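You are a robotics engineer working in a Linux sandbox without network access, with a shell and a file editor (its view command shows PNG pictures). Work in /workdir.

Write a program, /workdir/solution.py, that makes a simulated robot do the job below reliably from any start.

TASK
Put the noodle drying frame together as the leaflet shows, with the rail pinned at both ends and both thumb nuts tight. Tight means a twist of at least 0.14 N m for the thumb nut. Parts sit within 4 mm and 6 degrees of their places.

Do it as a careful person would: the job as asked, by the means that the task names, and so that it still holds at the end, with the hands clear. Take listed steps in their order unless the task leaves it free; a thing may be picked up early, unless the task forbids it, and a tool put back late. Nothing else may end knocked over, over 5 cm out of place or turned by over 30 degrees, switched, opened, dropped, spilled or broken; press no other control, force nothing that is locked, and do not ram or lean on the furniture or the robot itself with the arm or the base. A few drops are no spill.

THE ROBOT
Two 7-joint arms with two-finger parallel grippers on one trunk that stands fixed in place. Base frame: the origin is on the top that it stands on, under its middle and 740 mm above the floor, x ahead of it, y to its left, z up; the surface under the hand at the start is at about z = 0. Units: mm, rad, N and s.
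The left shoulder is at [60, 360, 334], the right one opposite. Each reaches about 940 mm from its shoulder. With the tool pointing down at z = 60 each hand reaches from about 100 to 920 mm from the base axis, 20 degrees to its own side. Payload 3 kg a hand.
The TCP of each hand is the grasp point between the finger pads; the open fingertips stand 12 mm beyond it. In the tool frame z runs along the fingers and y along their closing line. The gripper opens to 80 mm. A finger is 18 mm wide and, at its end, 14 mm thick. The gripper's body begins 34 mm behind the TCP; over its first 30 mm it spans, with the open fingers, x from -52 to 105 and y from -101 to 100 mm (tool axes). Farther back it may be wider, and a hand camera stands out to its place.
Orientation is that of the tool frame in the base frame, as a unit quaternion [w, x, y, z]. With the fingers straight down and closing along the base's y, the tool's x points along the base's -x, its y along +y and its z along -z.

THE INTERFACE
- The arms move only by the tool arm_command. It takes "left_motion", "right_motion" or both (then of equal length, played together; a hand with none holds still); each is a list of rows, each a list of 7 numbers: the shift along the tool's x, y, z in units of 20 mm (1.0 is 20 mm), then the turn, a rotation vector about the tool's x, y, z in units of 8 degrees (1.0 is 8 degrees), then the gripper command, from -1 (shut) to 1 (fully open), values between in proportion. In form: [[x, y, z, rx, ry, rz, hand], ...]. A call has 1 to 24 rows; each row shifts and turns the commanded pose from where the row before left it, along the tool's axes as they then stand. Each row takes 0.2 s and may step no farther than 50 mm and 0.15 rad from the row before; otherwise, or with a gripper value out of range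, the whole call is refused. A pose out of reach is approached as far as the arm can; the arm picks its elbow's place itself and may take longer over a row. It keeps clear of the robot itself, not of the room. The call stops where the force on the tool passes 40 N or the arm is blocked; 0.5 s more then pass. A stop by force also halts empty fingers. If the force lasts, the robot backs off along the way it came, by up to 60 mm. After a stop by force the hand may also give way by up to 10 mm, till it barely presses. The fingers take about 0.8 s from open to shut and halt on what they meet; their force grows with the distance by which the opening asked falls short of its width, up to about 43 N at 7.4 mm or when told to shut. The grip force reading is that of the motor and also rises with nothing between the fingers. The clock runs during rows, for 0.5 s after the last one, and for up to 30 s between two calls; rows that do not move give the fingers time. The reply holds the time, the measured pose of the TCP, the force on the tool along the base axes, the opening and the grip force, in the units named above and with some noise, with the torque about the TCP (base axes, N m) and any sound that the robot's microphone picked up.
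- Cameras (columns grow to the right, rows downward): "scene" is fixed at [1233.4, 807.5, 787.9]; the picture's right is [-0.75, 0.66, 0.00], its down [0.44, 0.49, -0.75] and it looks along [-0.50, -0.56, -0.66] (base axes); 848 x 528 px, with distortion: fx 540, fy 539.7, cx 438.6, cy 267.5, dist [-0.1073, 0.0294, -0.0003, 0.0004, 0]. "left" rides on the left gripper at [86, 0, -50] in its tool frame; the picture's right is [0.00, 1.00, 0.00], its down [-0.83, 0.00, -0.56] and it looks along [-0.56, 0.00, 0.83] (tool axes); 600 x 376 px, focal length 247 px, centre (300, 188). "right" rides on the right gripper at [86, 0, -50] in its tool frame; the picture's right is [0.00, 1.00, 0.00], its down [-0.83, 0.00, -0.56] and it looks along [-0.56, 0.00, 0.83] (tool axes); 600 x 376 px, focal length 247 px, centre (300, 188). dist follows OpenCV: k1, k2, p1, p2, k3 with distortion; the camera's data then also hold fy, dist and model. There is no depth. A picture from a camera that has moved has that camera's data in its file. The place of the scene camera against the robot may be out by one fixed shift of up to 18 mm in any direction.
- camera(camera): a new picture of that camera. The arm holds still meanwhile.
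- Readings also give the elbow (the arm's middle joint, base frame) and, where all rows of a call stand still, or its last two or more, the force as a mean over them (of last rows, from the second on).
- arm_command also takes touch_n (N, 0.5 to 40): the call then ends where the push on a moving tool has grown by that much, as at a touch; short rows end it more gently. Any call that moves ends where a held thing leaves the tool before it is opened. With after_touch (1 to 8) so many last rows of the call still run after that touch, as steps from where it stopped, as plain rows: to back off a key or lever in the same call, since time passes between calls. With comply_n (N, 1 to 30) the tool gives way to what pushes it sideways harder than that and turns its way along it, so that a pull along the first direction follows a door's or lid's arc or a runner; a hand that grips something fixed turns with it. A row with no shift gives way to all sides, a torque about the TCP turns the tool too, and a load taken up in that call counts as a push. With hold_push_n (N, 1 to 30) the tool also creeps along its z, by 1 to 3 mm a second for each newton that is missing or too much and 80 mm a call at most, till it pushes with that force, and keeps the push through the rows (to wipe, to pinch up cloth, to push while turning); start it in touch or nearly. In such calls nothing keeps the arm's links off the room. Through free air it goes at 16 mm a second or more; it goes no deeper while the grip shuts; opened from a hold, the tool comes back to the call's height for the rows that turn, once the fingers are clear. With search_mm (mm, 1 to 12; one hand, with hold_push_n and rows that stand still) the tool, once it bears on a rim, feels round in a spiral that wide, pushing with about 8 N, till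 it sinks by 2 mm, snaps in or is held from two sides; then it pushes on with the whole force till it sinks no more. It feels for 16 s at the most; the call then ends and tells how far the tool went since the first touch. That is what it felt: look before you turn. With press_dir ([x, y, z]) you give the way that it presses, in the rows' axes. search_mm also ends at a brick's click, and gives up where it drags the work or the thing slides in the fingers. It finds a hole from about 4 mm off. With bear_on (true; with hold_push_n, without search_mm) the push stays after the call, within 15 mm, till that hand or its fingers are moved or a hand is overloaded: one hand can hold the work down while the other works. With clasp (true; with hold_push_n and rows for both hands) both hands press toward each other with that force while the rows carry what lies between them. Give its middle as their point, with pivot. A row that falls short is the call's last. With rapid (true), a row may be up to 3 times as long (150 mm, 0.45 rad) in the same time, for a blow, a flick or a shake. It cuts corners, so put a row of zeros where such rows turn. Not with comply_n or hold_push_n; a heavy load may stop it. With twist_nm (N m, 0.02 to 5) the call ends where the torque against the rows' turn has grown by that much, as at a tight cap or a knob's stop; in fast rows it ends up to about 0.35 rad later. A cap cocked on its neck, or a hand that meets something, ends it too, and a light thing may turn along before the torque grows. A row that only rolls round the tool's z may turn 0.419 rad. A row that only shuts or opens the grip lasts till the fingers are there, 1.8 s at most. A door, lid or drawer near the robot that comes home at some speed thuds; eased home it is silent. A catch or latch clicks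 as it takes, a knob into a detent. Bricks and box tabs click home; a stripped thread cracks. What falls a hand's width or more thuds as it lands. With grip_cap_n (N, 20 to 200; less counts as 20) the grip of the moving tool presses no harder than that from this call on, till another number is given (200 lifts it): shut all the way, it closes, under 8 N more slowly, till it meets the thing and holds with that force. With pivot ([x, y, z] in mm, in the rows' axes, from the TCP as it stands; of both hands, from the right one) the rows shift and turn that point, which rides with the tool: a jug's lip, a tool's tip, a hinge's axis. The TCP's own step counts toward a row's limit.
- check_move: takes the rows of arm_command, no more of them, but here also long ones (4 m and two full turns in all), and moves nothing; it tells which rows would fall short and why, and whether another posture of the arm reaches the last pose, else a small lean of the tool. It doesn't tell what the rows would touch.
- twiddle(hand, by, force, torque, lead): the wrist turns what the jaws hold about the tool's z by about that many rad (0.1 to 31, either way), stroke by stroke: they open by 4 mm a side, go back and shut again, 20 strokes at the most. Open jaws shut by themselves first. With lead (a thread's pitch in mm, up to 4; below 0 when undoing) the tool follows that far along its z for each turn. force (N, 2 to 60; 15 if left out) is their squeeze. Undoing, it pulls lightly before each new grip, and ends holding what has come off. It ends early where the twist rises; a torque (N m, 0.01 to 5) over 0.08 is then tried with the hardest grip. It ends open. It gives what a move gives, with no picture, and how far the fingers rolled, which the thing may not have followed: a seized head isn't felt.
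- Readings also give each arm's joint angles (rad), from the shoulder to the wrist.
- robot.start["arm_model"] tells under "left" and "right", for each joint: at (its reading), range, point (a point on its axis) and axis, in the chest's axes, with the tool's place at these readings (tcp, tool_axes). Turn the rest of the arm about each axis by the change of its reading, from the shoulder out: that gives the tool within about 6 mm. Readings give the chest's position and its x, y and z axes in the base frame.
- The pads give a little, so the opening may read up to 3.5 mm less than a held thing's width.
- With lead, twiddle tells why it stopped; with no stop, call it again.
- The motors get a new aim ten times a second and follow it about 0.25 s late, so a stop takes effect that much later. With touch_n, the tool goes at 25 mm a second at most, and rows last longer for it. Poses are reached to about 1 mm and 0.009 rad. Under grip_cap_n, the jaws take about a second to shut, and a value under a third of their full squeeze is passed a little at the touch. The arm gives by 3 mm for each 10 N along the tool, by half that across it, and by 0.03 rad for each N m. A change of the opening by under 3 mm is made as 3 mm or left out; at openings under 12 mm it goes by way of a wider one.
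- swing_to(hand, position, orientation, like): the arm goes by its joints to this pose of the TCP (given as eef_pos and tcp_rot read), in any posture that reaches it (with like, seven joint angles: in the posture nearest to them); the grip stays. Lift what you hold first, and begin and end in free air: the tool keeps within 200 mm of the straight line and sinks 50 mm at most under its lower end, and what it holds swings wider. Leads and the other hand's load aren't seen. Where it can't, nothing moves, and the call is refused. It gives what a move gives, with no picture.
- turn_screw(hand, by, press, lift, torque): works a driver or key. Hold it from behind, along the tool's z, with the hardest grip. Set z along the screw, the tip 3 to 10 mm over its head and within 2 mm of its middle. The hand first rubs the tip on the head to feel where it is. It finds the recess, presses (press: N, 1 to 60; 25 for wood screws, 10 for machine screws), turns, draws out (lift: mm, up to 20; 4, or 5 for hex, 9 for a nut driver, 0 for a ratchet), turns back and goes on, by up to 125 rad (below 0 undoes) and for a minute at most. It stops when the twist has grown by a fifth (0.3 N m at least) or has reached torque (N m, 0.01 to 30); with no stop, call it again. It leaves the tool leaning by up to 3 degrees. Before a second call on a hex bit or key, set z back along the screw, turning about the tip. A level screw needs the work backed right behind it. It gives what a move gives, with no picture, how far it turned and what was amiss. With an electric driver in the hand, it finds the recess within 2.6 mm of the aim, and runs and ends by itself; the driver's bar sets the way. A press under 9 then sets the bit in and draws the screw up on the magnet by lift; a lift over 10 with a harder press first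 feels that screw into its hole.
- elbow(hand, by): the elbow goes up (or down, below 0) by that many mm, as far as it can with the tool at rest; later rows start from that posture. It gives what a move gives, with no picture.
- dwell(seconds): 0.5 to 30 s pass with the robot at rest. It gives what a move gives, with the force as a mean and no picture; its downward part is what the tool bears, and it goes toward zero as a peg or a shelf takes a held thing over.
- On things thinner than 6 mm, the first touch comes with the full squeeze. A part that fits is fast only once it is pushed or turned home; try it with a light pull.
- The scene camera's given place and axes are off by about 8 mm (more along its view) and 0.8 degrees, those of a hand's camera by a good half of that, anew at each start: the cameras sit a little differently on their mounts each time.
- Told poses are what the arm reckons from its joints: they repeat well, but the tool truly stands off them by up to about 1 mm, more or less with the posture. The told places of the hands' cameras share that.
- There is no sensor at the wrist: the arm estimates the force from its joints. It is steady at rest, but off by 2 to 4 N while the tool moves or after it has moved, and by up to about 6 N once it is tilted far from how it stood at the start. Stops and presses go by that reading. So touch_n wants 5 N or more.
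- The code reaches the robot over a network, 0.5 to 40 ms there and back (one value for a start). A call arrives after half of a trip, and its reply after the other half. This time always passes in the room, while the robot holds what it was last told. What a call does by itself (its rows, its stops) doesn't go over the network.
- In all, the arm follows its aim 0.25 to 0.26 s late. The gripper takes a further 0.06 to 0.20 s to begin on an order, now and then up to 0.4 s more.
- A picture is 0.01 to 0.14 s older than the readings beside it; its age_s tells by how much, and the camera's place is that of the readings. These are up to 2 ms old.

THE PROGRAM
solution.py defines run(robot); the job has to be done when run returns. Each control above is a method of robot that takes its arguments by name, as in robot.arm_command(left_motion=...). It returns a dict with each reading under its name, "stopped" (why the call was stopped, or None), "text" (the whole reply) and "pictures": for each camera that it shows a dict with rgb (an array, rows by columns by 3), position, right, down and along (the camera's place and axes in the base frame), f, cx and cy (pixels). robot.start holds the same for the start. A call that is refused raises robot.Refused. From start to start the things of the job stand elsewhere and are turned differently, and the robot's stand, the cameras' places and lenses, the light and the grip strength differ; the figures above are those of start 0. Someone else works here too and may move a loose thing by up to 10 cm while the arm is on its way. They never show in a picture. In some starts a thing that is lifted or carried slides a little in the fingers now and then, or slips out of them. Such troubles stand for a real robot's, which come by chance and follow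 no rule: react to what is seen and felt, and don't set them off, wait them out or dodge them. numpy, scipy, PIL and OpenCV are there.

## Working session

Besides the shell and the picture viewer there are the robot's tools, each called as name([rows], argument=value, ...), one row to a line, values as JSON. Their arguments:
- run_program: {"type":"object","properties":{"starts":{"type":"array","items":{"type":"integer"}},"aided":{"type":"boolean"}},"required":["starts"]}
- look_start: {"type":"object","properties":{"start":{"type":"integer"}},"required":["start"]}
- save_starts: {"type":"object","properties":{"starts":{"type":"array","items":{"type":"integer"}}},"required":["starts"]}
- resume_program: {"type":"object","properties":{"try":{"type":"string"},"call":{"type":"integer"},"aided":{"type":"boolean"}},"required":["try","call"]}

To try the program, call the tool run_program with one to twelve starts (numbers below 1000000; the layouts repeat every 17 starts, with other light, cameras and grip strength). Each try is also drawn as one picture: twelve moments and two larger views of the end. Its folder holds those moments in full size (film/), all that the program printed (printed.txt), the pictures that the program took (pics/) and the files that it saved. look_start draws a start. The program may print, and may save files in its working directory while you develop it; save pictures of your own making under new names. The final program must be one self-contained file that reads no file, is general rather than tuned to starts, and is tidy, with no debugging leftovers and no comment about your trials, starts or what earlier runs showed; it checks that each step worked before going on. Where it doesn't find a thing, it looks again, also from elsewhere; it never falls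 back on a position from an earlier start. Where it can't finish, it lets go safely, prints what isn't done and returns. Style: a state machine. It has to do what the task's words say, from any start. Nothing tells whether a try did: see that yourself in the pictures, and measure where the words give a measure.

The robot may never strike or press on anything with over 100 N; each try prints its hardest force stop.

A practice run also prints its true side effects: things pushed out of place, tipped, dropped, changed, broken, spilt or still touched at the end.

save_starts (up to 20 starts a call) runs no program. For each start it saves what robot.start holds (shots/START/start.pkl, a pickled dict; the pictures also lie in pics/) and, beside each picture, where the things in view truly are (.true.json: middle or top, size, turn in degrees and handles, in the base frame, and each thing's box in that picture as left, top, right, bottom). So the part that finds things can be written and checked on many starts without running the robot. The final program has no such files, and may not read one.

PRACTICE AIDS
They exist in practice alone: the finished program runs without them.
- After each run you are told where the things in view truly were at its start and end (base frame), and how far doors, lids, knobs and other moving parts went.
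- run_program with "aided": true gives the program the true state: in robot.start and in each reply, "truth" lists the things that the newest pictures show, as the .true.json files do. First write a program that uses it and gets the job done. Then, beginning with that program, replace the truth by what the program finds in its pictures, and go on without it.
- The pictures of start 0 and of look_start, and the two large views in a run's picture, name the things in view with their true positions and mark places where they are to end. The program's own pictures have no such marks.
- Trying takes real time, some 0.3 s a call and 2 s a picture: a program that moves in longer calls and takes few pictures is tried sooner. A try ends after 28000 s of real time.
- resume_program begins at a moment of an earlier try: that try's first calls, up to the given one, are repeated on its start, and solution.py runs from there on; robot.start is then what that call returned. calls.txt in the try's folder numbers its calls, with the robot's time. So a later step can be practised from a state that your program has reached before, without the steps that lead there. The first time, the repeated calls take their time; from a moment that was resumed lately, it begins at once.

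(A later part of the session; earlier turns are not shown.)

```bash
cd /workdir && cat src/i_joining.py
```

```text
# ----------------------------------------------------------------------------
# Putting parts into the frame
# ----------------------------------------------------------------------------

# Leeway of the plank on the table and of each part in its place; only views of the whole frame move a rod along
PLAY = {
    "plank": (1.5, 1.5, 0.7, 0.05, 0.05, 0.4),
    "upright": (0.4, 0.4, 0.4, 1, 1, 1),
    "rail": (1.5, 0.8, 0.5, 1, 0.3, 0.3),
    "pin": (0.5, 0.5, 0.5, 1, 1, 0.1),
    "arm": (0.4, 0.4, 0.4, 1, 1, 1.2),
    "nut": (0.3, 0.3, 1, 0.5, 0.5, 0.1),
    "rod": (0.01, 1.5, 1, 0.1, 0.4, 0.5),
}

# How far the parts that have more leeway than a fit takes up may have shifted between two looks
SLACK = {"plank": (24, 24, 0, 0, 0, 6), "upright": (0, 0, 0, 1.5, 2, 0), "rail": (5, 0, 0, 0, 0, 0),
         "arm": (0, 0, 0, 0, 0, 6)}

# Heights over the seat at which the part is looked at (hover), starts to go in (depth) and
# stops (end); peek: how far it is held aside at first to show its place; corner: the corner
# that goes in first, leaning by lean degrees, dip deep and aside by lead, before it is slid
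# home and set straight
ENTRIES = {
    "upright": handling(hover=41, depth=TENON, end=0, peek=5, corner=(8, 15, -TENON), lean=11, dip=1.7, lead=-1.3),
    "arm": handling(hover=50, depth=20, end=0, peek=45, corner=(8.5, 10.5, 0), lean=11, dip=1.8, lead=1.3),
    "pin": handling(hover=42, depth=30, end=0, peek=20, corner=None),
    "nut": handling(hover=27, depth=15, end=6, peek=0, corner=None),
    "rod": handling(hover=34, depth=10, end=0, peek=0, corner=None),
}
PIN_IN_HAND = (0.7, 0.3, 0.7, 0.25, 1.5, 0.25)                  # both pivot easily between the pads
RAIL_IN_HAND = (0.7, 0.2, 0.7, 0.1, 1.5, 0.1)
NUDGES = ((0, 0), (0, 0), (0, -1), (0, 1), (1, 0), (-1, 0))     # aims of one try after another
ARM_PLAY = 2.8           # how far an arm turns on its tenon, either way
PITCH = 1.0              # of the studs' thread
TIGHT = 0.22             # N m, the twist that the nuts are tightened with
ASTRAY = 2.4             # how far from its place a part is set right
ROD_ASTRAY = 1.9         # the same for a rod, which is measured less well
AWKWARD = 3.5            # cost of a plan that is worth avoiding
OUT_OF_REACH = 30.0      # and what it counts to have no plan at all
RAIL_SHORT = 22.0        # how far short of its place the rail's first stroke ends


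class Slot:
    """A place in the frame: on which other place's part it sits, and where."""

    def __init__(self, kind, host, offset):
        self.kind, self.host, self.offset, self.part = kind, host, offset, None
        self.settled = False        # the part needs no more sliding or turning
        self.corrections = 0

    def seat(self):
        return self.host.part.world() @ self.offset

    def goal(self):
        """Where the part is to be taken: a pin takes the rail along to the middle,
        and an arm that is on its upright turns that square."""
        if self.kind == "arm" and self.part:
            return self.host.seat() @ self.offset
        return self.seat() @ shift(-self.host.error()[0] if self.kind == "pin" else 0, 0, 0)

    def fill(self, part, offset=pose()):
        self.part = part
        part.attach(self.host.part, self.offset @ offset)

    def error(self):
        """How far the part stands from its place; a rod's height, which pictures overstate, counts by half."""
        return (inverse(self.offset) @ self.part.local)[:3, 3] * (1, 1, 0.5 if self.kind == "rod" else 1)


def frame_slots(plank):
    """The places in the leaflet's order."""
    base = SimpleNamespace(part=plank)
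    uprights = [Slot("upright", base, shift(side * POST_X, 0, PLANK_TOP)) for side in both(1)]
    rail = Slot("rail", base, shift(0, 0, PLANK_TOP + WINDOW))
    height = PLANK_TOP + SHOULDER + NOTCH_FLOOR + ROD_RADIUS
    return (uprights + [rail] + [Slot("pin", rail, shift(side * PIN_X, 0, 8)) for side in both(1)]
            + [Slot("arm", host, shift(0, 0, SHOULDER)) for host in uprights]
            + [Slot("nut", host, shift(0, 0, SHOULDER + ARM_TOP)) for host in uprights]
            + [Slot("rod", base, shift(0, y, height)) for y in NOTCHES])


def with_riders(place, part):
    return [part] + [other for other in place.parts if other.rides_on(part)]


def measure_frame(place, views, hand=None, wider=None):
    """Fits the frame as far as it is built, and what the hand holds, to the views."""
    plank, frame = place.plank, with_riders(place, place.plank)
    for part in frame:
        if part.kind in ("rail", "rod"):
            part.anchor = part.anchor @ shift((inverse(part.anchor) @ part.local)[0, 3], 0, 0)
    free = {part: PLAY[part.kind] for part in frame}
    if hand and hand.load:
        free[hand.load] = IN_HAND
    free.update(wider or {})
    parts = list(free)
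    free.update(onlookers(views, hand))
    plank.local = levelled(plank.local)

    def poses():
        return {node: (node.local, node.anchor) for node in free}

    def restore(saved):
        for node in free:
            node.local, node.anchor = saved[node]

    before = poses()
    result = fit(views, parts, free, place.parts)
    for part in (part for part in frame if part.kind in SLACK):
        group, fitted, enough = with_riders(place, part), poses(), 0.95 if part.kind == "rail" else 0.82
        if result.under(enough, part) or result.under(enough, *group):
            search(views, part, place.parts, SLACK[part.kind])
            if np.allclose(part.local, fitted[part][0]):
                continue
            if part.kind == "rail":
                part.anchor = part.local
            second = fit(views, parts, free, place.parts)
            if second.amount(*parts) > result.amount(*parts) + 1 + 0.04 * result.expected(*group):
                print('SHIFTED',part.kind,six(fitted[part][0]),six(part.local),round(result.amount(*parts)),round(second.amount(*parts)),file=LOG)
                result = second
            else:
                restore(fitted)
    if result.under(0.5, *frame):
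        print('LOST FRAME',shares(result),file=LOG)
        restore(before)
        raise Trouble("the frame is not where it was")
    return result


def entry_paths(kind):
    """The ways in, as poses of the part relative to its seat: from where it is looked
    at, over the rim, and on till it sits."""
    e, paths = ENTRIES[kind], []
    for sx, sy in itertools.product(both(1), both(1)) if e.corner else ((1, 1), (-1, 1)):
        start = [shift(-sx * e.peek, 0, e.hover), shift(0, 0, e.hover)]
        if not e.corner:
            paths.append(start + [shift(0, 0, e.depth + rise) for rise in (3, -4, -7)] + [shift(0, 0, e.end)])
            continue

        def leaning(share, aside, height):
            lean = pose(spin(np.radians(e.lean * share) * np.array([-sy, sx, 0])))
            return shift(sx * aside, sy * aside, e.depth + height) @ about(np.multiply(e.corner, (sx, sy, 1)), lean)

        home = -np.sign(e.lead)
        paths.append(start + [leaning(1, e.lead, 4), leaning(1, e.lead, -e.dip), leaning(1, home * 1.3, -e.dip),
                              leaning(0.5, home * 1.3, -e.dip - 1), leaning(0, home * 1.2, -e.dip - 3),
                              leaning(0, home, -e.dip - 7), shift(sx * home * 0.7, sy * home * 0.7, 0)])
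    return paths


def paths_to(slot):
    if slot.kind == "rail":
        stroke = np.linspace(-RAIL_END - POST_X - 45, -RAIL_SHORT, 8)
        return [[slot.seat() @ S @ shift(x, 0, 0) for x in stroke] for S in END_FOR_END]
    return [[slot.goal() @ T for T in path] for path in entry_paths(slot.kind)]


def foresee(place, kind):
    """The workplace as it will be when a kind of part is due, and that kind's slots."""
    future, slots = copy.copy(place), frame_slots(place.plank)
    earlier = list(itertools.takewhile(lambda slot: slot.kind != kind, slots))
    for slot in earlier:
        slot.fill(Part(slot.kind, pose()))
    future.parts = [p for p in place.parts if all(p.kind != s.kind for s in earlier)] + [s.part for s in earlier]
    return future, [slot for slot in slots if slot.kind == kind]


def pairings(place, slots):
    """Shares loose parts out among slots: (part, slot, plan), without a plan where it is out of reach."""
    parts = place.loose(slots[0].kind)
    plans = [[plan_pick(place, part, paths_to(slot)) for slot in slots] for part in parts]
    costs = np.reshape([[plan.cost if plan else OUT_OF_REACH for plan in row] for row in plans], (-1, len(slots)))
    return [(parts[i], slots[j], plans[i][j]) for i, j in zip(*linear_sum_assignment(costs))]


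def plan_clearing(place, parts):
    """A way to move aside another part that lies close to these, else to push them apart."""
    wanted = Boxes.joined([part.shape.hull.moved(part.local) for part in parts])
    gaps = {part: part.shape.hull.moved(part.local).gaps(wanted, 60).min()
            for part in place.loose() if part not in parts and part.kind != "block"}
    close = sorted((part for part in gaps if gaps[part] < 60), key=gaps.get)
    return plan_move(place, close) or plan_shove(place, parts, close)


def plan_fetching(place):
    """A way to move out, before the frame is in the way, a part that would be hard to reach."""
    for kind in ("nut", "pin", "arm", "rail"):
        future, slots = foresee(place, kind)
        for part, slot, direct in pairings(future, slots):
            cost = direct.cost if direct else np.inf
            hemmed_in = kind == "nut" and part.shape.hull.moved(part.local).gaps(place.site(), 130).min() < 130
            if part in place.moved or (cost < AWKWARD and not hemmed_in):
                continue
            print('FETCH',kind,cost,hemmed_in,file=LOG)
            plan = plan_relay(place, part, paths_to(slot), future, max(cost - 1, AWKWARD - 1))
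            if not plan and not direct and not can_be_gripped(future, part):
                plan = plan_move(place, [part]) or plan_clearing(place, [part])
            if plan:
                return plan
    return None


def plan_filling(place, slots):
    """The best way to fill one of the slots. Of two parts, the first is to leave a way for the second."""
    future, parts, ways = copy.copy(place), place.loose(slots[0].kind), []
    for part, slot in itertools.product(parts, slots):
        plan = plan_pick(place, part, paths_to(slot))
        if plan and len(parts) == len(slots) == 2:
            placed = Part(part.kind, pose())
            placed.attach(slot.host.part, slot.offset)
            future.parts = [placed if p is part else p for p in place.parts]
            second = pairings(future, [other for other in slots if other is not slot])[0][2]
            plan.cost += second.cost if second else OUT_OF_REACH
        ways += [(plan, slot)] if plan else []
    return min(ways, key=lambda way: way[0].cost, default=None)


def plan_step(place, slots):
    """The way to fill one of the slots, else to make that possible."""
    kind = slots[0].kind
    for first in range(0, len(slots), 2):
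        way = plan_filling(place, slots[first:first + 2])
        if way:
            return way
    for slot, part in itertools.product(slots[:2], place.loose(kind)):
        plan = plan_relay(place, part, paths_to(slot))
        if plan:
            return plan, None
    plan = plan_move(place, place.loose(kind)) or plan_clearing(place, place.loose(kind))
    if not plan:
        place.felt = Boxes()
        raise Trouble(f"no {kind} can be taken to its place")
    return plan, None


def lower_into(place, hand, slot):
    """Brings the held part to its slot and sets it in from above. The other hand watches
    a pin, whose head hides its tip from the hand's own camera, and any second try."""
    part, entry = hand.load, ENTRIES[slot.kind]
    path = entry_paths(slot.kind)[bring(place, hand, paths_to(slot))]
    planned, foot = part.local, part.shape.edges[:, 2].min()

    def tools(poses, aside=pose()):
        return [slot.goal() @ T @ aside @ inverse(part.local) for T in poses]

    def height():
        return (inverse(slot.seat()) @ hand.pose @ part.local)[2, 3]

    for attempt, nudge in enumerate(NUDGES):
        if (attempt or slot.kind == "pin") and place.other(hand).parked:
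            spots = np.array([carry(slot.goal() @ T, foot * Z) for T in (path[0], path[2])])
            place.watch(hand, spots, tools(path) + [tools(path)[-1] @ shift(0, 0, -RETREAT)], hand.pose[:3, 1])
        views = place.close_views()
        if not check_grip(place, hand, views) or apart(planned, part.local)[1] > 12:
            raise Trouble(f"the {part.kind} does not sit in the fingers as it should")
        result = measure_frame(place, views, hand, {part: PIN_IN_HAND} if slot.kind == "pin" else None)
        if result.under(0.4, *with_riders(place, slot.host.part)):
            raise Trouble(f"the place of the {part.kind} is not where it should be")
        off_centre = (inverse(slot.goal()) @ slot.seat())[0, 3]
        aside = shift(*nudge, 0) @ about(10 * Z, pose(spin(-off_centre / (SHANK + 10) * Y)))
        print('  aim inhand',six(part.local),'host',six(slot.host.part.local),file=LOG)
        if hand.glide(*tools(path[1:3], aside), step=10, rest=1):
            hand.glide(tools(path)[0], step=10)
            raise Trouble(f"the {part.kind} does not get to its place")
        print('  over',(inverse(slot.seat()) @ hand.pose @ part.local)[:3,3].round(1),hand.force,file=LOG)
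        stopped = hand.glide(*tools(path[3:-2], aside), *tools(path[-2:-1]), step=1.6, touch_n=12)
        print('entered',slot.kind,bool(stopped),(inverse(slot.seat()) @ hand.pose @ part.local)[:3,3].round(1),hand.force,file=LOG)
        if not stopped and height() < path[-2][2, 3] + 1.5:
            hand.glide(shift(0, 0, -0.8) @ tools(path)[-1], step=4, touch_n=10)
            print('home',(inverse(slot.seat()) @ hand.pose @ part.local)[:3,3].round(1),hand.force,file=LOG)
            if height() < entry.end + 2.5:
                return
        hand.glide(shift(0, 0, entry.hover - height()) @ hand.aim, tools(path)[0], step=8)
        hand.aim = hand.pose        # a stop under load leaves the commanded pose unknown
    raise Trouble(f"the {slot.kind} does not go in")


def leave_in(place, hand, slot, part, height=0.0):
    """Lets go of a part that is in its slot, so high over the seat, and checks that it sits there."""
    if slot.kind == "pin":
        slot.host.fill(slot.host.part)
    slot.fill(part, shift(0, 0, height))
    slot.settled = slot.kind != "nut"
    let_go(hand, 5 if slot.kind == "rod" else 10)
    hand.open()
    views = place.close_views() + [place.picture("scene")]
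    result = measure_frame(place, views, hand, {part: np.add(PLAY[part.kind], (0, 0, 2, 0, 0, 0))})
    print('seated',part.kind,six(inverse(slot.offset)@part.local),'host',six(slot.host.part.local),file=LOG)
    if result.under(0.5, part) or length(slot.error() - height * Z) > 4.5:
        raise Trouble(f"the {part.kind} does not sit in its place")


def reach_for(place, slot):
    """Takes a hand to over a part that is in the frame, from where it can take it to its goal."""
    part, plans = slot.part, []
    for plan in pick_options(place, part, HANDLING[slot.kind].seated):
        end = slot.goal() @ plan.grip
        route = [part.world() @ plan.grip, end, end @ shift(0, 0, -RETREAT)]
        plan.cost += best_route(plan.hand.arm, [route], plan.width + 5, place.obstacles([part]), plan.joints)[0]
        plans += [plan] if np.isfinite(plan.cost) else []
    if not plans:
        raise NoRoom(f"no hand can get at the {slot.kind} in the frame")
    plan = min(plans, key=lambda plan: plan.cost)
    approach(place, plan)
    if measure_frame(place, [place.picture(plan.hand.name), place.picture("scene")], plan.hand).under(0.5, part):
        raise Trouble(f"the {slot.kind} is not where it was")
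    print('REACH',slot.kind,plan.hand.name,round(plan.cost,2),slot.error(),six(plan.grip),file=LOG)
    return plan


def set_right(place, slot):
    """Takes hold of a part that is in the frame and moves it to its place. A rod is lifted for that,
    or it would drag the arms round; an arm is turned through its play, which squares its upright."""
    plan, part = reach_for(place, slot), slot.part
    print('  yaws before',[(t[0][-3:],t[1][1],t[2]['yaw']) for t in truths(place.robot,'plank','upright','arm','nut')],file=LOG)
    take_hold(place, plan)
    grip, way = inverse(part.world()) @ plan.hand.aim, []
    if slot.kind == "rod":
        way = [shift(0, 0, ENTRIES["rod"].depth) @ T for T in (part.world(), slot.goal())]
    elif slot.kind == "arm":
        way = [slot.goal() @ turn(Z, angle) for angle in (ARM_PLAY, ARM_PLAY, -ARM_PLAY, -ARM_PLAY)]
        slot.host.fill(slot.host.part)
    plan.hand.glide(*[T @ grip for T in way + [slot.goal()]], step=4, touch_n=20, rest=1)
    leave_in(place, plan.hand, slot, part)
    print('  yaws after',[(t[0][-3:],t[1][1],t[2]['yaw']) for t in truths(place.robot,'plank','upright','arm','nut')],file=LOG)


def tighten(place, slot):
    """Turns a nut that is on its stud down till the twist has twice risen to what is asked."""
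    plan, nut, stops = reach_for(place, slot), slot.part, 0
    hand = plan.hand
    descend(place, plan)
    for _ in range(10):
        reply = hand.call("twiddle", hand=hand.name, by=4 * np.pi, lead=PITCH, torque=TIGHT)
        hand.aim, hand.opening = hand.pose, hand.gap
        if hand.gap < plan.width - 5:
            raise Trouble("the fingers have lost the nut")
        rolled = reply.get("fingers rolled", 0.0)
        slot.fill(nut, shift(0, 0, max(0, slot.error()[2] - PITCH * rolled / (2 * np.pi))))
        measure_frame(place, [place.picture("scene"), place.picture(hand.name)], hand)
        print('  screwed',rolled,slot.error(),[t[1] for t in truths(place.robot,'nut')],file=LOG)
        stops = 1 + stops * (rolled < 1) if "twist" in (reply["stopped"] or "") else 0
        if stops >= 2 and slot.error()[2] < 3:
            slot.settled = True
            hand.glide(shift(0, 0, RETREAT) @ hand.aim, step=12)
            return
        upright = aligned(hand.aim[:3, 2], -Z) @ hand.aim
        hand.glide(pose(upright[:3, :3], (nut.world() @ plan.grip)[:3, 3]), step=3, rest=1)
    raise Trouble("the nut does not get tight")


def thread_rail(place, hand, slot):
    """Slides the held rail through both windows while the other hand watches."""
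    part, watcher = hand.load, place.other(hand)
    way = END_FOR_END[bring(place, hand, paths_to(slot))]

    def watch_from_far_end():
        line = slot.seat() @ way
        place.unseen = part.shape.hull.moved(line)
        place.aim_camera(watcher, line[:3, 3], [slanted(heading(-line[:3, 0]) + aside, slant)
                                                for aside in (-55, -35, 35, 55) for slant in (75, 60)], 300)
        place.unseen = Boxes()

    def view_across(face):
        """A picture of the tip from where the watcher sees across the rail and across its last line of sight."""
        line = slot.seat() @ way
        points = carry(line, [(face - 6, y, z) for y in both(10) for z in both(10)])
        sight = points.mean(0) - (watcher.pose @ watcher.mount.local)[:3, 3]
        place.watch(hand, points, [shift(x * line[:3, 0]) @ hand.aim for x in (-30, 0, 30)],
                    unit(np.cross(line[:3, 0], sight)), (15, 40, 65), 250)
        print('  across',(inverse(line)[:3,:3]@unit(sight)).round(2),(inverse(line)[:3,:3]@unit(points.mean(0)-(watcher.pose@watcher.mount.local)[:3,3])).round(2),file=LOG)
        return place.picture(watcher.name)

    def window(face):
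        """Where the middle of a window stands across the rail's place."""
        middles = [carry(inverse(slot.seat() @ way) @ p.world(), WINDOW * Z)
                   for p in place.built() if p.kind == "upright"]
        return min(middles, key=lambda middle: abs(middle[0] - face))[1:]

    def rail_at(tool, x=None):
        """The point of the rail's axis that is so far along its place, else its tip."""
        rail = inverse(slot.seat() @ way) @ tool @ part.local
        return carry(rail, (RAIL_END if x is None else x - rail[0, 3]) * X)

    def look(face=None):
        views = place.close_views() + [place.picture("scene")] + ([view_across(face)] if face else [])
        check_grip(place, hand, views)
        measure_frame(place, views, hand, {part: RAIL_IN_HAND})
        print('  look tip',rail_at(hand.pose),'lag',(rail_at(hand.pose)-rail_at(hand.aim))[1:],'w1',rail_at(hand.pose,-POST_X)[1:],'win',window(rail_at(hand.pose)[0]),'inhand',six(part.local),'plank',six(place.plank.local),file=LOG)

    def move_tip(*tip):
        """Once the rail is well through the first window, it is steered about that."""
        bearing = np.r_[-POST_X, np.clip(rail_at(hand.pose, -POST_X)[1:] / 2, -1, 1)]
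        rail = shift(tip) @ aligned(X, tip - bearing if tip[0] > 0 else X) @ shift(-RAIL_END, 0, 0)
        return hand.glide(slot.seat() @ way @ rail @ inverse(part.local), step=8, rest=1)

    def slides_to(*tip):
        """Moves the tip on; tells whether it got there, or took the frame along."""
        stopped = move_tip(*tip)
        look()
        return not stopped and rail_at(hand.pose)[0] > tip[0] - 4

    def lined_up(face, nudge, from_two_sides):
        """Brings the tip up to a window till it arrives in front of it; tells where it is to be aimed."""
        aim = window(face) + nudge
        for _ in range(4):
            move_tip(face - 20, *aim)
            move_tip(face - 6, *aim)
            look(face if from_two_sides else None)
            miss = rail_at(hand.pose)[1:] - window(face) - nudge
            aim = rail_at(hand.aim)[1:] - miss
            if length(miss) < 0.9:
                break
        return aim

    def passes(face, end):
        for attempt, nudge in enumerate(NUDGES):
            aim = lined_up(face, 1.5 * np.array(nudge), attempt > 0)
            if slides_to(face + 11, *aim) and slides_to(end, *aim):
                if attempt and face < 0:
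                    watch_from_far_end()
                return True
        return False

    watch_from_far_end()
    try:
        look()
        if not (passes(-POST_X - 8, -100) and all(slides_to(x, 0, 0) or slides_to(x + 5, 0, 0) for x in (-50, 0, 50))
                and passes(POST_X - 8, RAIL_END - RAIL_SHORT)):
            raise Trouble("the rail does not go through the windows")
    except Trouble:
        move_tip(-POST_X - 45, 0, 0)
        raise
    slot.fill(part, way @ shift(-RAIL_SHORT, 0, 0) @ way)
    slot.settled = False
    let_go(hand, 14)


# ----------------------------------------------------------------------------
# Checking the frame
# ----------------------------------------------------------------------------

def look_at_frame(place):
    """Pictures of the frame from over both of its ends and from the scene camera."""
    frame, views = place.plank.local, []
    for side in both(1):
        outward = side * frame[:3, 0]
        directions = [slanted(heading(-outward) + aside, slant) for aside in (-40, 0, 40) for slant in (25, 40)]
        for hand in sorted(place.hands.values(), key=lambda h: (h.parked, -h.side * outward[1])):
            with contextlib.suppress(NoRoom):
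                place.park(place.other(hand))
                views.append(place.view_of(hand, carry(frame, (side * 40, 0, 170)), directions, 300))
                break
    return views + [place.picture("scene")]


def locate_frame(place, views):
    """Finds the plank, with all that is on it, also where it has been moved."""
    plank, before, frame = place.plank, place.plank.local, with_riders(place, place.plank)

    def share():
        return fit(views, frame, {plank: FLAT}, place.parts).share(*frame)

    trials = [(share(), plank.local)]
    if trials[0][0] < 0.7:
        others = [part for part in place.parts if part not in frame]
        seen = [T for view in views for _, T in guesses(view, plank.shape, pose(), around(before, 150), others, 2)]
        for T in [before] + seen:
            plank.local = T if T[:3, 0] @ before[:3, 0] > 0 else T @ turn(Z, 180)
            search(views, plank, place.parts, (30, 30, 0, 0, 0, 5))
            trials.append((share(), plank.local))
        print('LOCATE',six(before),[(round(t[0],2),six(t[1])[[0,1,5]].tolist()) for t in trials],file=LOG)
    score, plank.local = max(trials, key=lambda trial: trial[0])
    if score < 0.5:
        plank.local = before
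        raise Trouble("the plank is not in view")


def inspect_frame(place, slots):
    """Measures the frame afresh. Empties the slots that have lost their parts, and fills
    those in which a missing part turns out to be."""
    height = max(corners(p.shape.hull.moved(p.world()))[..., 2].max() for p in with_riders(place, place.plank))
    room = Boxes.spanning((both(210), both(160), (0, height))).moved(place.plank.local)
    place.unseen = Boxes.joined([slab(50), room])
    views = look_at_frame(place)
    place.unseen = Boxes()
    locate_frame(place, views)
    for slot in slots:
        if slot.part and slot.kind in ("rod", "rail"):
            search(views, slot.part, place.parts, (45, 0, 0, 0, 0, 0))
    result = measure_frame(place, views, wider={p: (2, *PLAY["rod"][1:]) for p in place.built() if p.kind == "rod"})
    place.check_loose(views)
    print('  skew',[round(six(inverse(place.plank.local)@s.part.world())[5],2) for s in slots if s.part and s.kind in ('upright','arm')],file=LOG)
    for slot in reversed(slots):
        if slot.part and len(with_riders(place, slot.part)) == 1:
            colour, shown = colour_fit(views, slot.part, place.parts)
            print('  inspect',slot.kind,six(inverse(slot.offset)@slot.part.local),round(result.share(slot.part),2),round(result.amount(slot.part)),np.round([colour,shown],2),file=LOG)
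            if shown > 0.3 and (colour < 0.25 or result.under(0.25 / colour, slot.part)):
                place.forget(slot.part)
                slot.part = None
    for slot in slots:
        if not slot.part and slot.host.part and place.missing(slot.kind):
            part = Part(slot.kind, slot.offset, slot.host.part)
            along, up = 45 * (slot.kind in ("rod", "rail")), 7 * (slot.kind == "nut")
            search(views, part, place.parts, (along, 0, up, 0, 0, 0))
            if merit(views, part, place.parts, PLAY[slot.kind]) > 0.75:
                print('FOUND IN SLOT',slot.kind,file=LOG)
                slot.fill(part, inverse(slot.offset) @ part.local)
                slot.settled = slot.kind != "nut"
                place.parts.append(part)
```

```bash
cd /workdir && cat off.py dev.py t3_.py; ls runs/046_start142; cut -c1-200 runs/046_start142/printed.txt | head -40; cut -c1-220 runs/046_start142/log.txt | head -80
```

```text
from dev import *
import time
_cwd=os.getcwd(); os.chdir('/tmp'); CK=None; exec(open('/workdir/harness.py').read()); os.chdir(_cwd); LOG=sys.stdout
class Fake: pass
def offline(f):
    ck=pickle.load(open(f,'rb')); r=Fake(); r.start=ck['start']; w=Workplace(r); w.read(ck['last']); load_state(w,ck['state']); return w
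def why(hand,route,opening,obst):
    route=np.array(route); g=hand.arm.hand_bulk(opening).moved(route).gaps(obst,8)
    c,q=hand.arm.postures(route[None],obst,None,30); c2,q2=hand.arm.postures(route[None],Boxes(),None,30)
    return 'gaps',g.min(1).round(1),'box',g.argmin(1),'cost',c.round(2),'free',c2.round(2)
import glob,os,pickle,json,sys
LOG=sys.stdout
_src=''.join(open(f).read()+'\n\n' for f in sorted(glob.glob('/workdir/src/*.py')))
open('/tmp/_all.py','w').write(_src)
exec(compile(_src,'/tmp/_all.py','exec'))
np.set_printoptions(precision=2,suppress=True,linewidth=170)
def pk(f): return pickle.load(open(f,'rb'))['pic']
def load(i): return pickle.load(open(f'/workdir/shots/{i}/start.pkl','rb'))
def truth(i):
    d={}
    for c in ('scene','left','right'):
        for t in json.load(open(f'/workdir/shots/{i}/pics/000_{c}.true.json'))['things']:
            d[(t['name'],tuple(t['centre']))]=t
    return [d[k] for k in sorted(d)]
def draw(view,parts,sc=2,crop=None):
    im=cv2.resize(view.rgb,None,fx=sc,fy=sc,interpolation=cv2.INTER_CUBIC)
    for p in parts:
        m=view.match(p,parts,1.5)
        px=view.project(carry(p.world(view.tools),m.points))
        for q,e in zip(px,m.errors):
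            cv2.circle(im,tuple(int(round(x)) for x in (q+.5)*sc-.5),1,(0,255,0) if abs(e)<.5 else (255,255,0) if abs(e)<1 else (255,0,255),-1)
    if crop: im=im[crop[1]*sc:crop[3]*sc,crop[0]*sc:crop[2]*sc]
    return im
def save(ims,out='/workdir/v/a.png',cols=2):
    h=max(i.shape[0] for i in ims); w=max(i.shape[1] for i in ims)
    ims=[np.pad(i,((0,h-i.shape[0]+2),(0,w-i.shape[1]+2),(0,0))) for i in ims]
    while len(ims)%cols: ims.append(ims[0]*0)
    cv2.imwrite(out,np.vstack([np.hstack(ims[k:k+cols]) for k in range(0,len(ims),cols)])[...,::-1])
def face(view,T,o,eu,ev,u0,u1,v0,v1,s=10,grid=5):
    us=(np.arange(u0*s,u1*s)+0.)/s; vs=np.arange(v0*s,v1*s)/s
    V,U=np.meshgrid(vs,us,indexing='ij')
    P=carry(T,np.array(o,float)+U[...,None]*np.array(eu,float)+V[...,None]*np.array(ev,float))
    im=cv2.remap(view.rgb,view.project(P).astype('f4'),None,cv2.INTER_CUBIC)
    ov=im.copy(); gu=range(int(np.ceil(u0/grid))*grid,int(u1),grid); gv=range(int(np.ceil(v0/grid))*grid,int(v1),grid)
    for u in gu: ov[:,int((u-u0)*s)]=(0,255,255)
    for v in gv: ov[int((v-v0)*s)]=(0,255,255)
    im=cv2.addWeighted(im,.7,ov,.3,0)
    for u in gu: cv2.putText(im,str(u),(int((u-u0)*s)+1,10),0,.35,(255,255,255),1)
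    for v in gv: cv2.putText(im,str(v),(0,int((v-v0)*s)-1),0,.35,(255,255,255),1)
    return im
def kept(f,mounts=None):
    d=pickle.load(open(f,'rb')); mounts={} if mounts is None else mounts
    m=mounts.setdefault(d['owner'],Node(d['mount'],d['owner']))
    v=View(dict(rgb=d['rgb'],f=d['focal'][0],fy=d['focal'][1],cx=d['centre'][0]+.5,cy=d['centre'][1]+.5,dist=d['dist']),m,{k:Node(T) for k,T in d['tools'].items()},Boxes(*d['bulk']))
    v.name=os.path.basename(f)[:-4]; v.extra=d; return v
def fitin(im,w=540):
    return cv2.resize(im,(w,int(w*im.shape[0]/im.shape[1])),interpolation=cv2.INTER_AREA)
def stateparts(s):
    P=[Part(k,T) for k,T,_,_ in s['parts']]
    for p,(_,_,par,ex) in zip(P,s['parts']): p.parent=P[par] if isinstance(par,int) else par
    return P
def withstate(f):
    v=kept(f); s=v.extra['state']; v.table_colour=s['colours'].get(v.mount.parent or 'scene'); return v,stateparts(s)
from off import *
w=offline('runs/044_start128/ck_08.pkl'); w.moved=[]; slots=slots_of(w)
t=time.time()
plan,slot=plan_step(w,[s for s in slots if s.kind=='nut' and not s.part]); print(plan.part.kind,plan.hand.name,plan.cost,six(plan.rest),slot,time.time()-t)
plan.part.local=plan.rest; w.moved.append(plan.part)
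plan,slot=plan_step(w,[s for s in slots if s.kind=='nut' and not s.part]); print(plan.part.kind,plan.hand.name,plan.cost,six(plan.rest),slot,time.time()-t)
calls.txt
ck_00.pkl
ck_01.pkl
film
film.png
log.txt
pics
printed.txt
solution.py
v001s.pkl
v002l.pkl
v003l.pkl
v004r.pkl
v005r.pkl
v006r.pkl
v007r.pkl
v008r.pkl
v009l.pkl
v010l.pkl
v011l.pkl
v012r.pkl
v013s.pkl
v014r.pkl
v015r.pkl
v016s.pkl
v017l.pkl
v018s.pkl
v019l.pkl
v020l.pkl
v021s.pkl
v022l.pkl
v023s.pkl
v024l.pkl
v025l.pkl
v026s.pkl
v027l.pkl
v028s.pkl
v029l.pkl
v030l.pkl
v031l.pkl
v032s.pkl
v033l.pkl
v034l.pkl
v035s.pkl
v036l.pkl
v037s.pkl
v038l.pkl
v039l.pkl
v040s.pkl
v041l.pkl
v042s.pkl
v043l.pkl
v044l.pkl
v045l.pkl
v046r.pkl
v047l.pkl
v048r.pkl
v049s.pkl
v050l.pkl
v051s.pkl
v052l.pkl
v053l.pkl
v054s.pkl
v055l.pkl
v056s.pkl
v057l.pkl
v058l.pkl
v059s.pkl
v060l.pkl
v061l.pkl
v062s.pkl
v063l.pkl
v064l.pkl
v065s.pkl
v066l.pkl
v067l.pkl
v068s.pkl
v069l.pkl
v070l.pkl
v071s.pkl
v072l.pkl
v073l.pkl
v074s.pkl
v075l.pkl
v076l.pkl
v077s.pkl
v078l.pkl
v079l.pkl
v080s.pkl
v081l.pkl
v082l.pkl
v083s.pkl
Trouble: the upright has slipped out of the fingers.
Trouble: the upright does not lie where it was thought to.
Trouble: no upright can be taken to its place.
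Trouble: no upright can be taken to its place.
Trouble: no upright can be taken to its place.
Trouble: no upright can be taken to its place.
Trouble: no upright can be taken to its place.
Trouble: no upright can be taken to its place.
Trouble: no upright can be taken to its place.
Trouble: no upright can be taken to its place.
Trouble: no upright can be taken to its place.
Not done: upright, rail, pin, pin, arm, arm, nut, nut, rod, rod, rod, rod, rod, rod
STATE survey
#1 t=1.0 arm_c l [572.0, 303.9, 380.0] F[0.1, -0.9, 0.7] gap 80.0 {'rows': 2} 
#2 t=1.9 arm_c r [534.5, -168.4, 380.8] F[-0.2, 0.8, 0.2] gap 80.0 {'rows': 2} 
#3 t=4.0 swing l [540.8, 474.9, 381.0] F[-1.6, 0.4, 0.8] gap 80.0 {'dq': 0.013} 
#4 t=5.2 swing l [454.1, 619.1, 381.6] F[-0.4, -0.5, 0.2] gap 80.0 {'dq': 0.032} 
#5 t=6.8 swing l [330.5, 719.6, 380.4] F[-0.6, 0.7, 1.1] gap 80.0 {'dq': 0.004} 
#6 t=8.2 swing r [555.4, -332.2, 381.6] F[-0.4, 0.3, -0.2] gap 80.0 {'dq': 0.007} 
#7 t=9.6 swing r [523.2, -489.1, 381.5] F[0.9, 1.5, 0.1] gap 80.0 {'dq': 0.019} 
#8 t=11.6 swing r [445.0, -621.6, 380.9] F[-0.9, 0.8, 0.5] gap 80.0 {'dq': 0.029} 
#9 t=13.6 swing r [329.8, -719.8, 380.6] F[1.6, 0.4, 2.0] gap 80.0 {'dq': 0.007} 
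#10 camera scene
   = v001s
#11 t=15.8 swing l [488.6, 606.5, 370.1] F[-1.3, 0.2, 1.1] gap 80.0 {'dq': 0.026} 
  SWING from [-0.726, -0.138, 0.138, 2.115, 0.192, 1.257, 0.22] like [-0.37  0.06  0.14  1.93  0.35  1.35  0.62] to [597. 427. 356.] got [-0.532, 0.061, 0.297, 1.927, 0.335, 1.344, 0.627]
#12 t=17.8 swing l [596.8, 427.6, 356.0] F[-2.0, 0.0, 1.0] gap 80.0 {'dq': 0.162} 
#13 t=18.9 swing l [622.7, 321.3, 349.3] F[-1.7, 0.2, 0.3] gap 80.0 {'dq': 0.005} 
#14 t=20.0 swing l [626.6, 207.4, 339.9] F[-1.3, 0.5, 1.2] gap 80.0 {'dq': 0.008} 
#15 camera left
   = v002l
#16 t=22.0 swing l [640.4, 376.2, 338.6] F[-1.2, 0.0, 0.9] gap 80.0 {'dq': 0.048} 
#17 t=23.2 swing l [604.8, 542.7, 339.9] F[-1.2, 0.9, 0.9] gap 80.0 {'dq': 0.027} 
#18 camera left
   = v003l
  SWING from [-0.45, 0.236, -0.049, 1.758, 0.529, 1.477, 0.93] like [-0.62 -0.05 -0.09  2.03  0.24  1.33  0.81] to [474. 657. 363.] got [-0.531, -0.052, -0.175, 2.032, 0.239, 1.323, 0.813]
#19 t=24.5 swing l [473.3, 656.0, 363.3] F[0.3, -0.1, -0.2] gap 80.0 {'dq': 0.086} 
#20 t=25.7 swing l [329.0, 719.2, 380.0] F[0.0, 0.4, 0.2] gap 80.0 {'dq': 0.012} 
#21 t=27.8 swing r [487.9, -607.5, 369.7] F[-0.5, 0.8, -0.3] gap 80.0 {'dq': 0.03} 
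  SWING from [-0.726, -0.134, 0.136, 2.11, 0.188, 1.265, 0.225] like [-0.37  0.06  0.13  1.93  0.35  1.35  0.62] to [ 597. -428.  356.] got [-0.531, 0.063, 0.295, 1.927, 0.337, 1.344, 0.621]
#22 t=29.2 swing r [596.8, -427.7, 355.6] F[-0.1, 1.1, 1.0] gap 80.0 {'dq': 0.163} 
#23 t=30.5 swing r [622.1, -320.8, 349.0] F[0.3, 1.9, -0.3] gap 80.0 {'dq': 0.002} 
#24 t=32.4 swing r [626.4, -208.8, 339.9] F[0.6, 1.7, 1.1] gap 80.0 {'dq': 0.005} 
#25 camera right
   = v004r
#26 t=34.3 swing r [640.5, -378.2, 339.2] F[-0.4, 1.4, 0.5] gap 80.0 {'dq': 0.053} 
#27 t=35.5 swing r [605.0, -544.1, 340.3] F[-1.1, 1.7, 0.3] gap 80.0 {'dq': 0.02} 
#28 camera right
   = v005r
#29 t=39.5 swing r [709.0, -241.3, 249.7] F[0.6, 0.3, 1.6] gap 80.0 {'dq': 0.03} 
#30 t=41.0 swing r [628.8, 106.2, 173.5] F[-0.4, 0.7, 0.4] gap 80.0 {'dq': 0.01} 
#31 camera right
   = v006r
#32 t=42.6 swing r [636.7, 114.1, 170.7] F[0.2, 1.2, 1.0] gap 80.0 {'dq': 0.005} 
#33 t=44.1 swing r [647.5, 121.9, 179.2] F[-0.9, 1.1, 0.6] gap 80.0 {'dq': 0.005} 
#34 camera right
   = v007r
#35 t=46.0 swing r [659.5, 126.6, 169.9] F[0.5, 1.2, 1.4] gap 80.0 {'dq': 0.018} 
#36 t=47.8 swing r [666.8, 105.2, 173.5] F[0.0, 0.5, 1.5] gap 80.0 {'dq': 0.016} 
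#37 camera right
   = v008r
#38 t=49.2 swing r [741.5, -174.3, 242.4] F[1.4, 0.0, -0.3] gap 80.0 {'dq': 0.013} 
#39 t=50.5 swing r [686.3, -442.8, 303.5] F[0.2, 0.0, 0.9] gap 80.0 {'dq': 0.015} 
  SWING from [-0.216, 0.187, 0.094, 1.958, -0.056, 0.81, -2.433] like [-0.56 -0.07  0.03  2.13 -0.04  0.99 -2.46] to [ 530. -636.  351.] got [-0.415, -0.075, -0.106, 2.131, -0.044, 0.988, -2.454]
#40 t=51.8 swing r [529.0, -636.1, 351.2] F[-0.1, 1.6, -0.9] gap 80.0 {'dq': 0.141} 
#41 t=53.1 swing r [330.1, -720.2, 380.1] F[0.8, 1.1, 1.0] gap 80.0 {'dq': 0.032} 
#42 t=55.3 swing l [498.5, 600.1, 326.6] F[0.1, -1.0, 1.1] gap 80.0 {'dq': 0.011} 
#43 t=56.6 swing l [601.0, 402.7, 258.8] F[0.2, 0.0, 0.6] gap 80.0 {'dq': 0.008} 
#44 t=57.9 swing l [600.9, 167.5, 179.6] F[-0.4, 0.0, 0.6] gap 80.0 {'dq': 0.009} 
#45 camera left
   = v009l
#46 t=60.5 swing l [624.6, 191.1, 178.6] F[-0.1, -0.1, 1.1] gap 80.0 {'dq': 0.034} 
#47 t=62.2 swing l [646.9, 214.9, 178.7] F[-0.9, -0.2, 0.0] gap 80.0 {'dq': 0.028} 
#48 camera left
   = v010l
#49 t=63.8 swing l [658.1, 162.8, 173.9] F[-0.9, 1.4, 0.4] gap 80.0 {'dq': 0.012} 
#50 t=65.2 swing l [666.9, 106.3, 173.0] F[-1.2, 1.2, 0.1] gap 80.0 {'dq': 0.013} 
#51 camera left
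   = v011l
  along upright [] []
  along upright [] []
  along upright [] []
  along upright [] []
  along upright [] []
  along upright [] []
  along upright [(np.float64(0.338), 16), (np.float64(0.329), 36)] 0.343
  along upright [(np.float64(0.297), 36)] 0.274
  along upright [(np.float64(0.281), 36)] 0.319
  along upright [] []
  along upright [(np.float64(0.246), 36), (np.float64(0.217), 29)] 0.231
  along upright [(np.float64(0.242), 28), (np.float64(0.202), 29)] 0.22
  along upright [(np.float64(0.224), 42)] 0.241
```

```bash
cd /workdir && grep -n -E "^STATE|TROUBLE|PLAN|SEEK|GONE|LOOSE|JUDGE|SLID|seated" runs/046_start142/log.txt | cut -c1-260 | head -60; ls runs/046_start142/film
```

```text
1:STATE survey
100:STATE choose
103:PLAN nut right 1.1 [822.67 -24.51   0.  ] [  -0.     -0.     18.68 -169.04  -29.81  -37.48] [408. -58.   0.] cpu 33.2
104:STATE pick
123:STATE relay
140:STATE choose
142:PLAN nut left 0.55 [806.6   96.95   0.  ] [ -0.     0.    17.92 178.46   0.    23.49] [480. 554.   0.] cpu 50.4
143:STATE pick
162:STATE relay
177:STATE choose
179:PLAN pin left 0.51 [860.47 126.14  29.  ] [  -7.36   -4.25   17.79 -139.3   -37.33  -80.43] [480.  14.  29.] cpu 85.8
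180:STATE pick
193:STATE relay
208:STATE choose
209:PLAN upright left 0.6 [762.23 368.32   8.02] [  -8.84   -0.     55.   -147.44   -0.02 -103.24] False cpu 107.7
210:STATE pick
226:STATE join
232:TROUBLE the upright has slipped out of the fingers
233:STATE recover
236:STATE inspect
252:STATE choose
278:SEEK 747.9219611441579 346.66235025656704 [('nut', [480.0, 554.0, 0.0, 0.0, 0.0, 0.0], 0.98), ('upright', [768.29, 353.19, 14.76, 89.88, 42.87, -115.75], 0.9)] []
279:PLAN upright left 30.25 [792.54 442.57   8.  ] [  -8.85   -0.     55.   -147.45   -0.01 -103.23] False cpu 149.0
280:STATE pick
289:TROUBLE the upright does not lie where it was thought to
290:STATE recover
293:STATE inspect
308:STATE choose
309:PLAN upright left 30.23 [844.2  436.62   7.99] [  -8.86   -0.     55.   -147.45   -0.01 -103.23] False cpu 167.9
310:STATE pick
323:STATE join
332:SLID [-47.75   0.66  27.21   0.22 109.78  -0.57] [-48.91   0.3   24.63  -0.09 105.97  -0.2 ] 0.2399761407180044 0.9411560727093724
372:seated upright [-0.32 -0.04  0.64 -0.06 -0.05  0.41] host [644.86 164.3   -0.82  -0.03  -0.05  96.66]
373:STATE choose
375:PLAN rail left 0.24 [754.7  141.34   9.95] [  -0.     -0.      4.55 -179.98    0.     -0.01] [624. 446.  10.] cpu 172.1
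376:STATE pick
398:STATE relay
416:STATE choose
417:PLAN pin left 0.5 [813.61 303.21  28.99] [ -1.65   9.36  18.48 105.68 -88.67  51.54] [624. 374.  29.] cpu 181.0
418:STATE pick
429:STATE relay
444:STATE choose
445:TROUBLE no upright can be taken to its place
446:STATE recover
449:STATE inspect
466:STATE choose
467:TROUBLE no upright can be taken to its place
468:STATE recover
471:STATE inspect
485:STATE choose
486:TROUBLE no upright can be taken to its place
487:STATE recover
490:STATE inspect
504:STATE choose
505:TROUBLE no upright can be taken to its place
506:STATE recover
509:STATE inspect
523:STATE choose
524:TROUBLE no upright can be taken to its place
525:STATE recover
00_0s.png
01_31s.png
02_96s.png
03_119s.png
04_167s.png
05_234s.png
06_320s.png
07_397s.png
08_491s.png
09_530s.png
10_569s.png
11_594s.png
```

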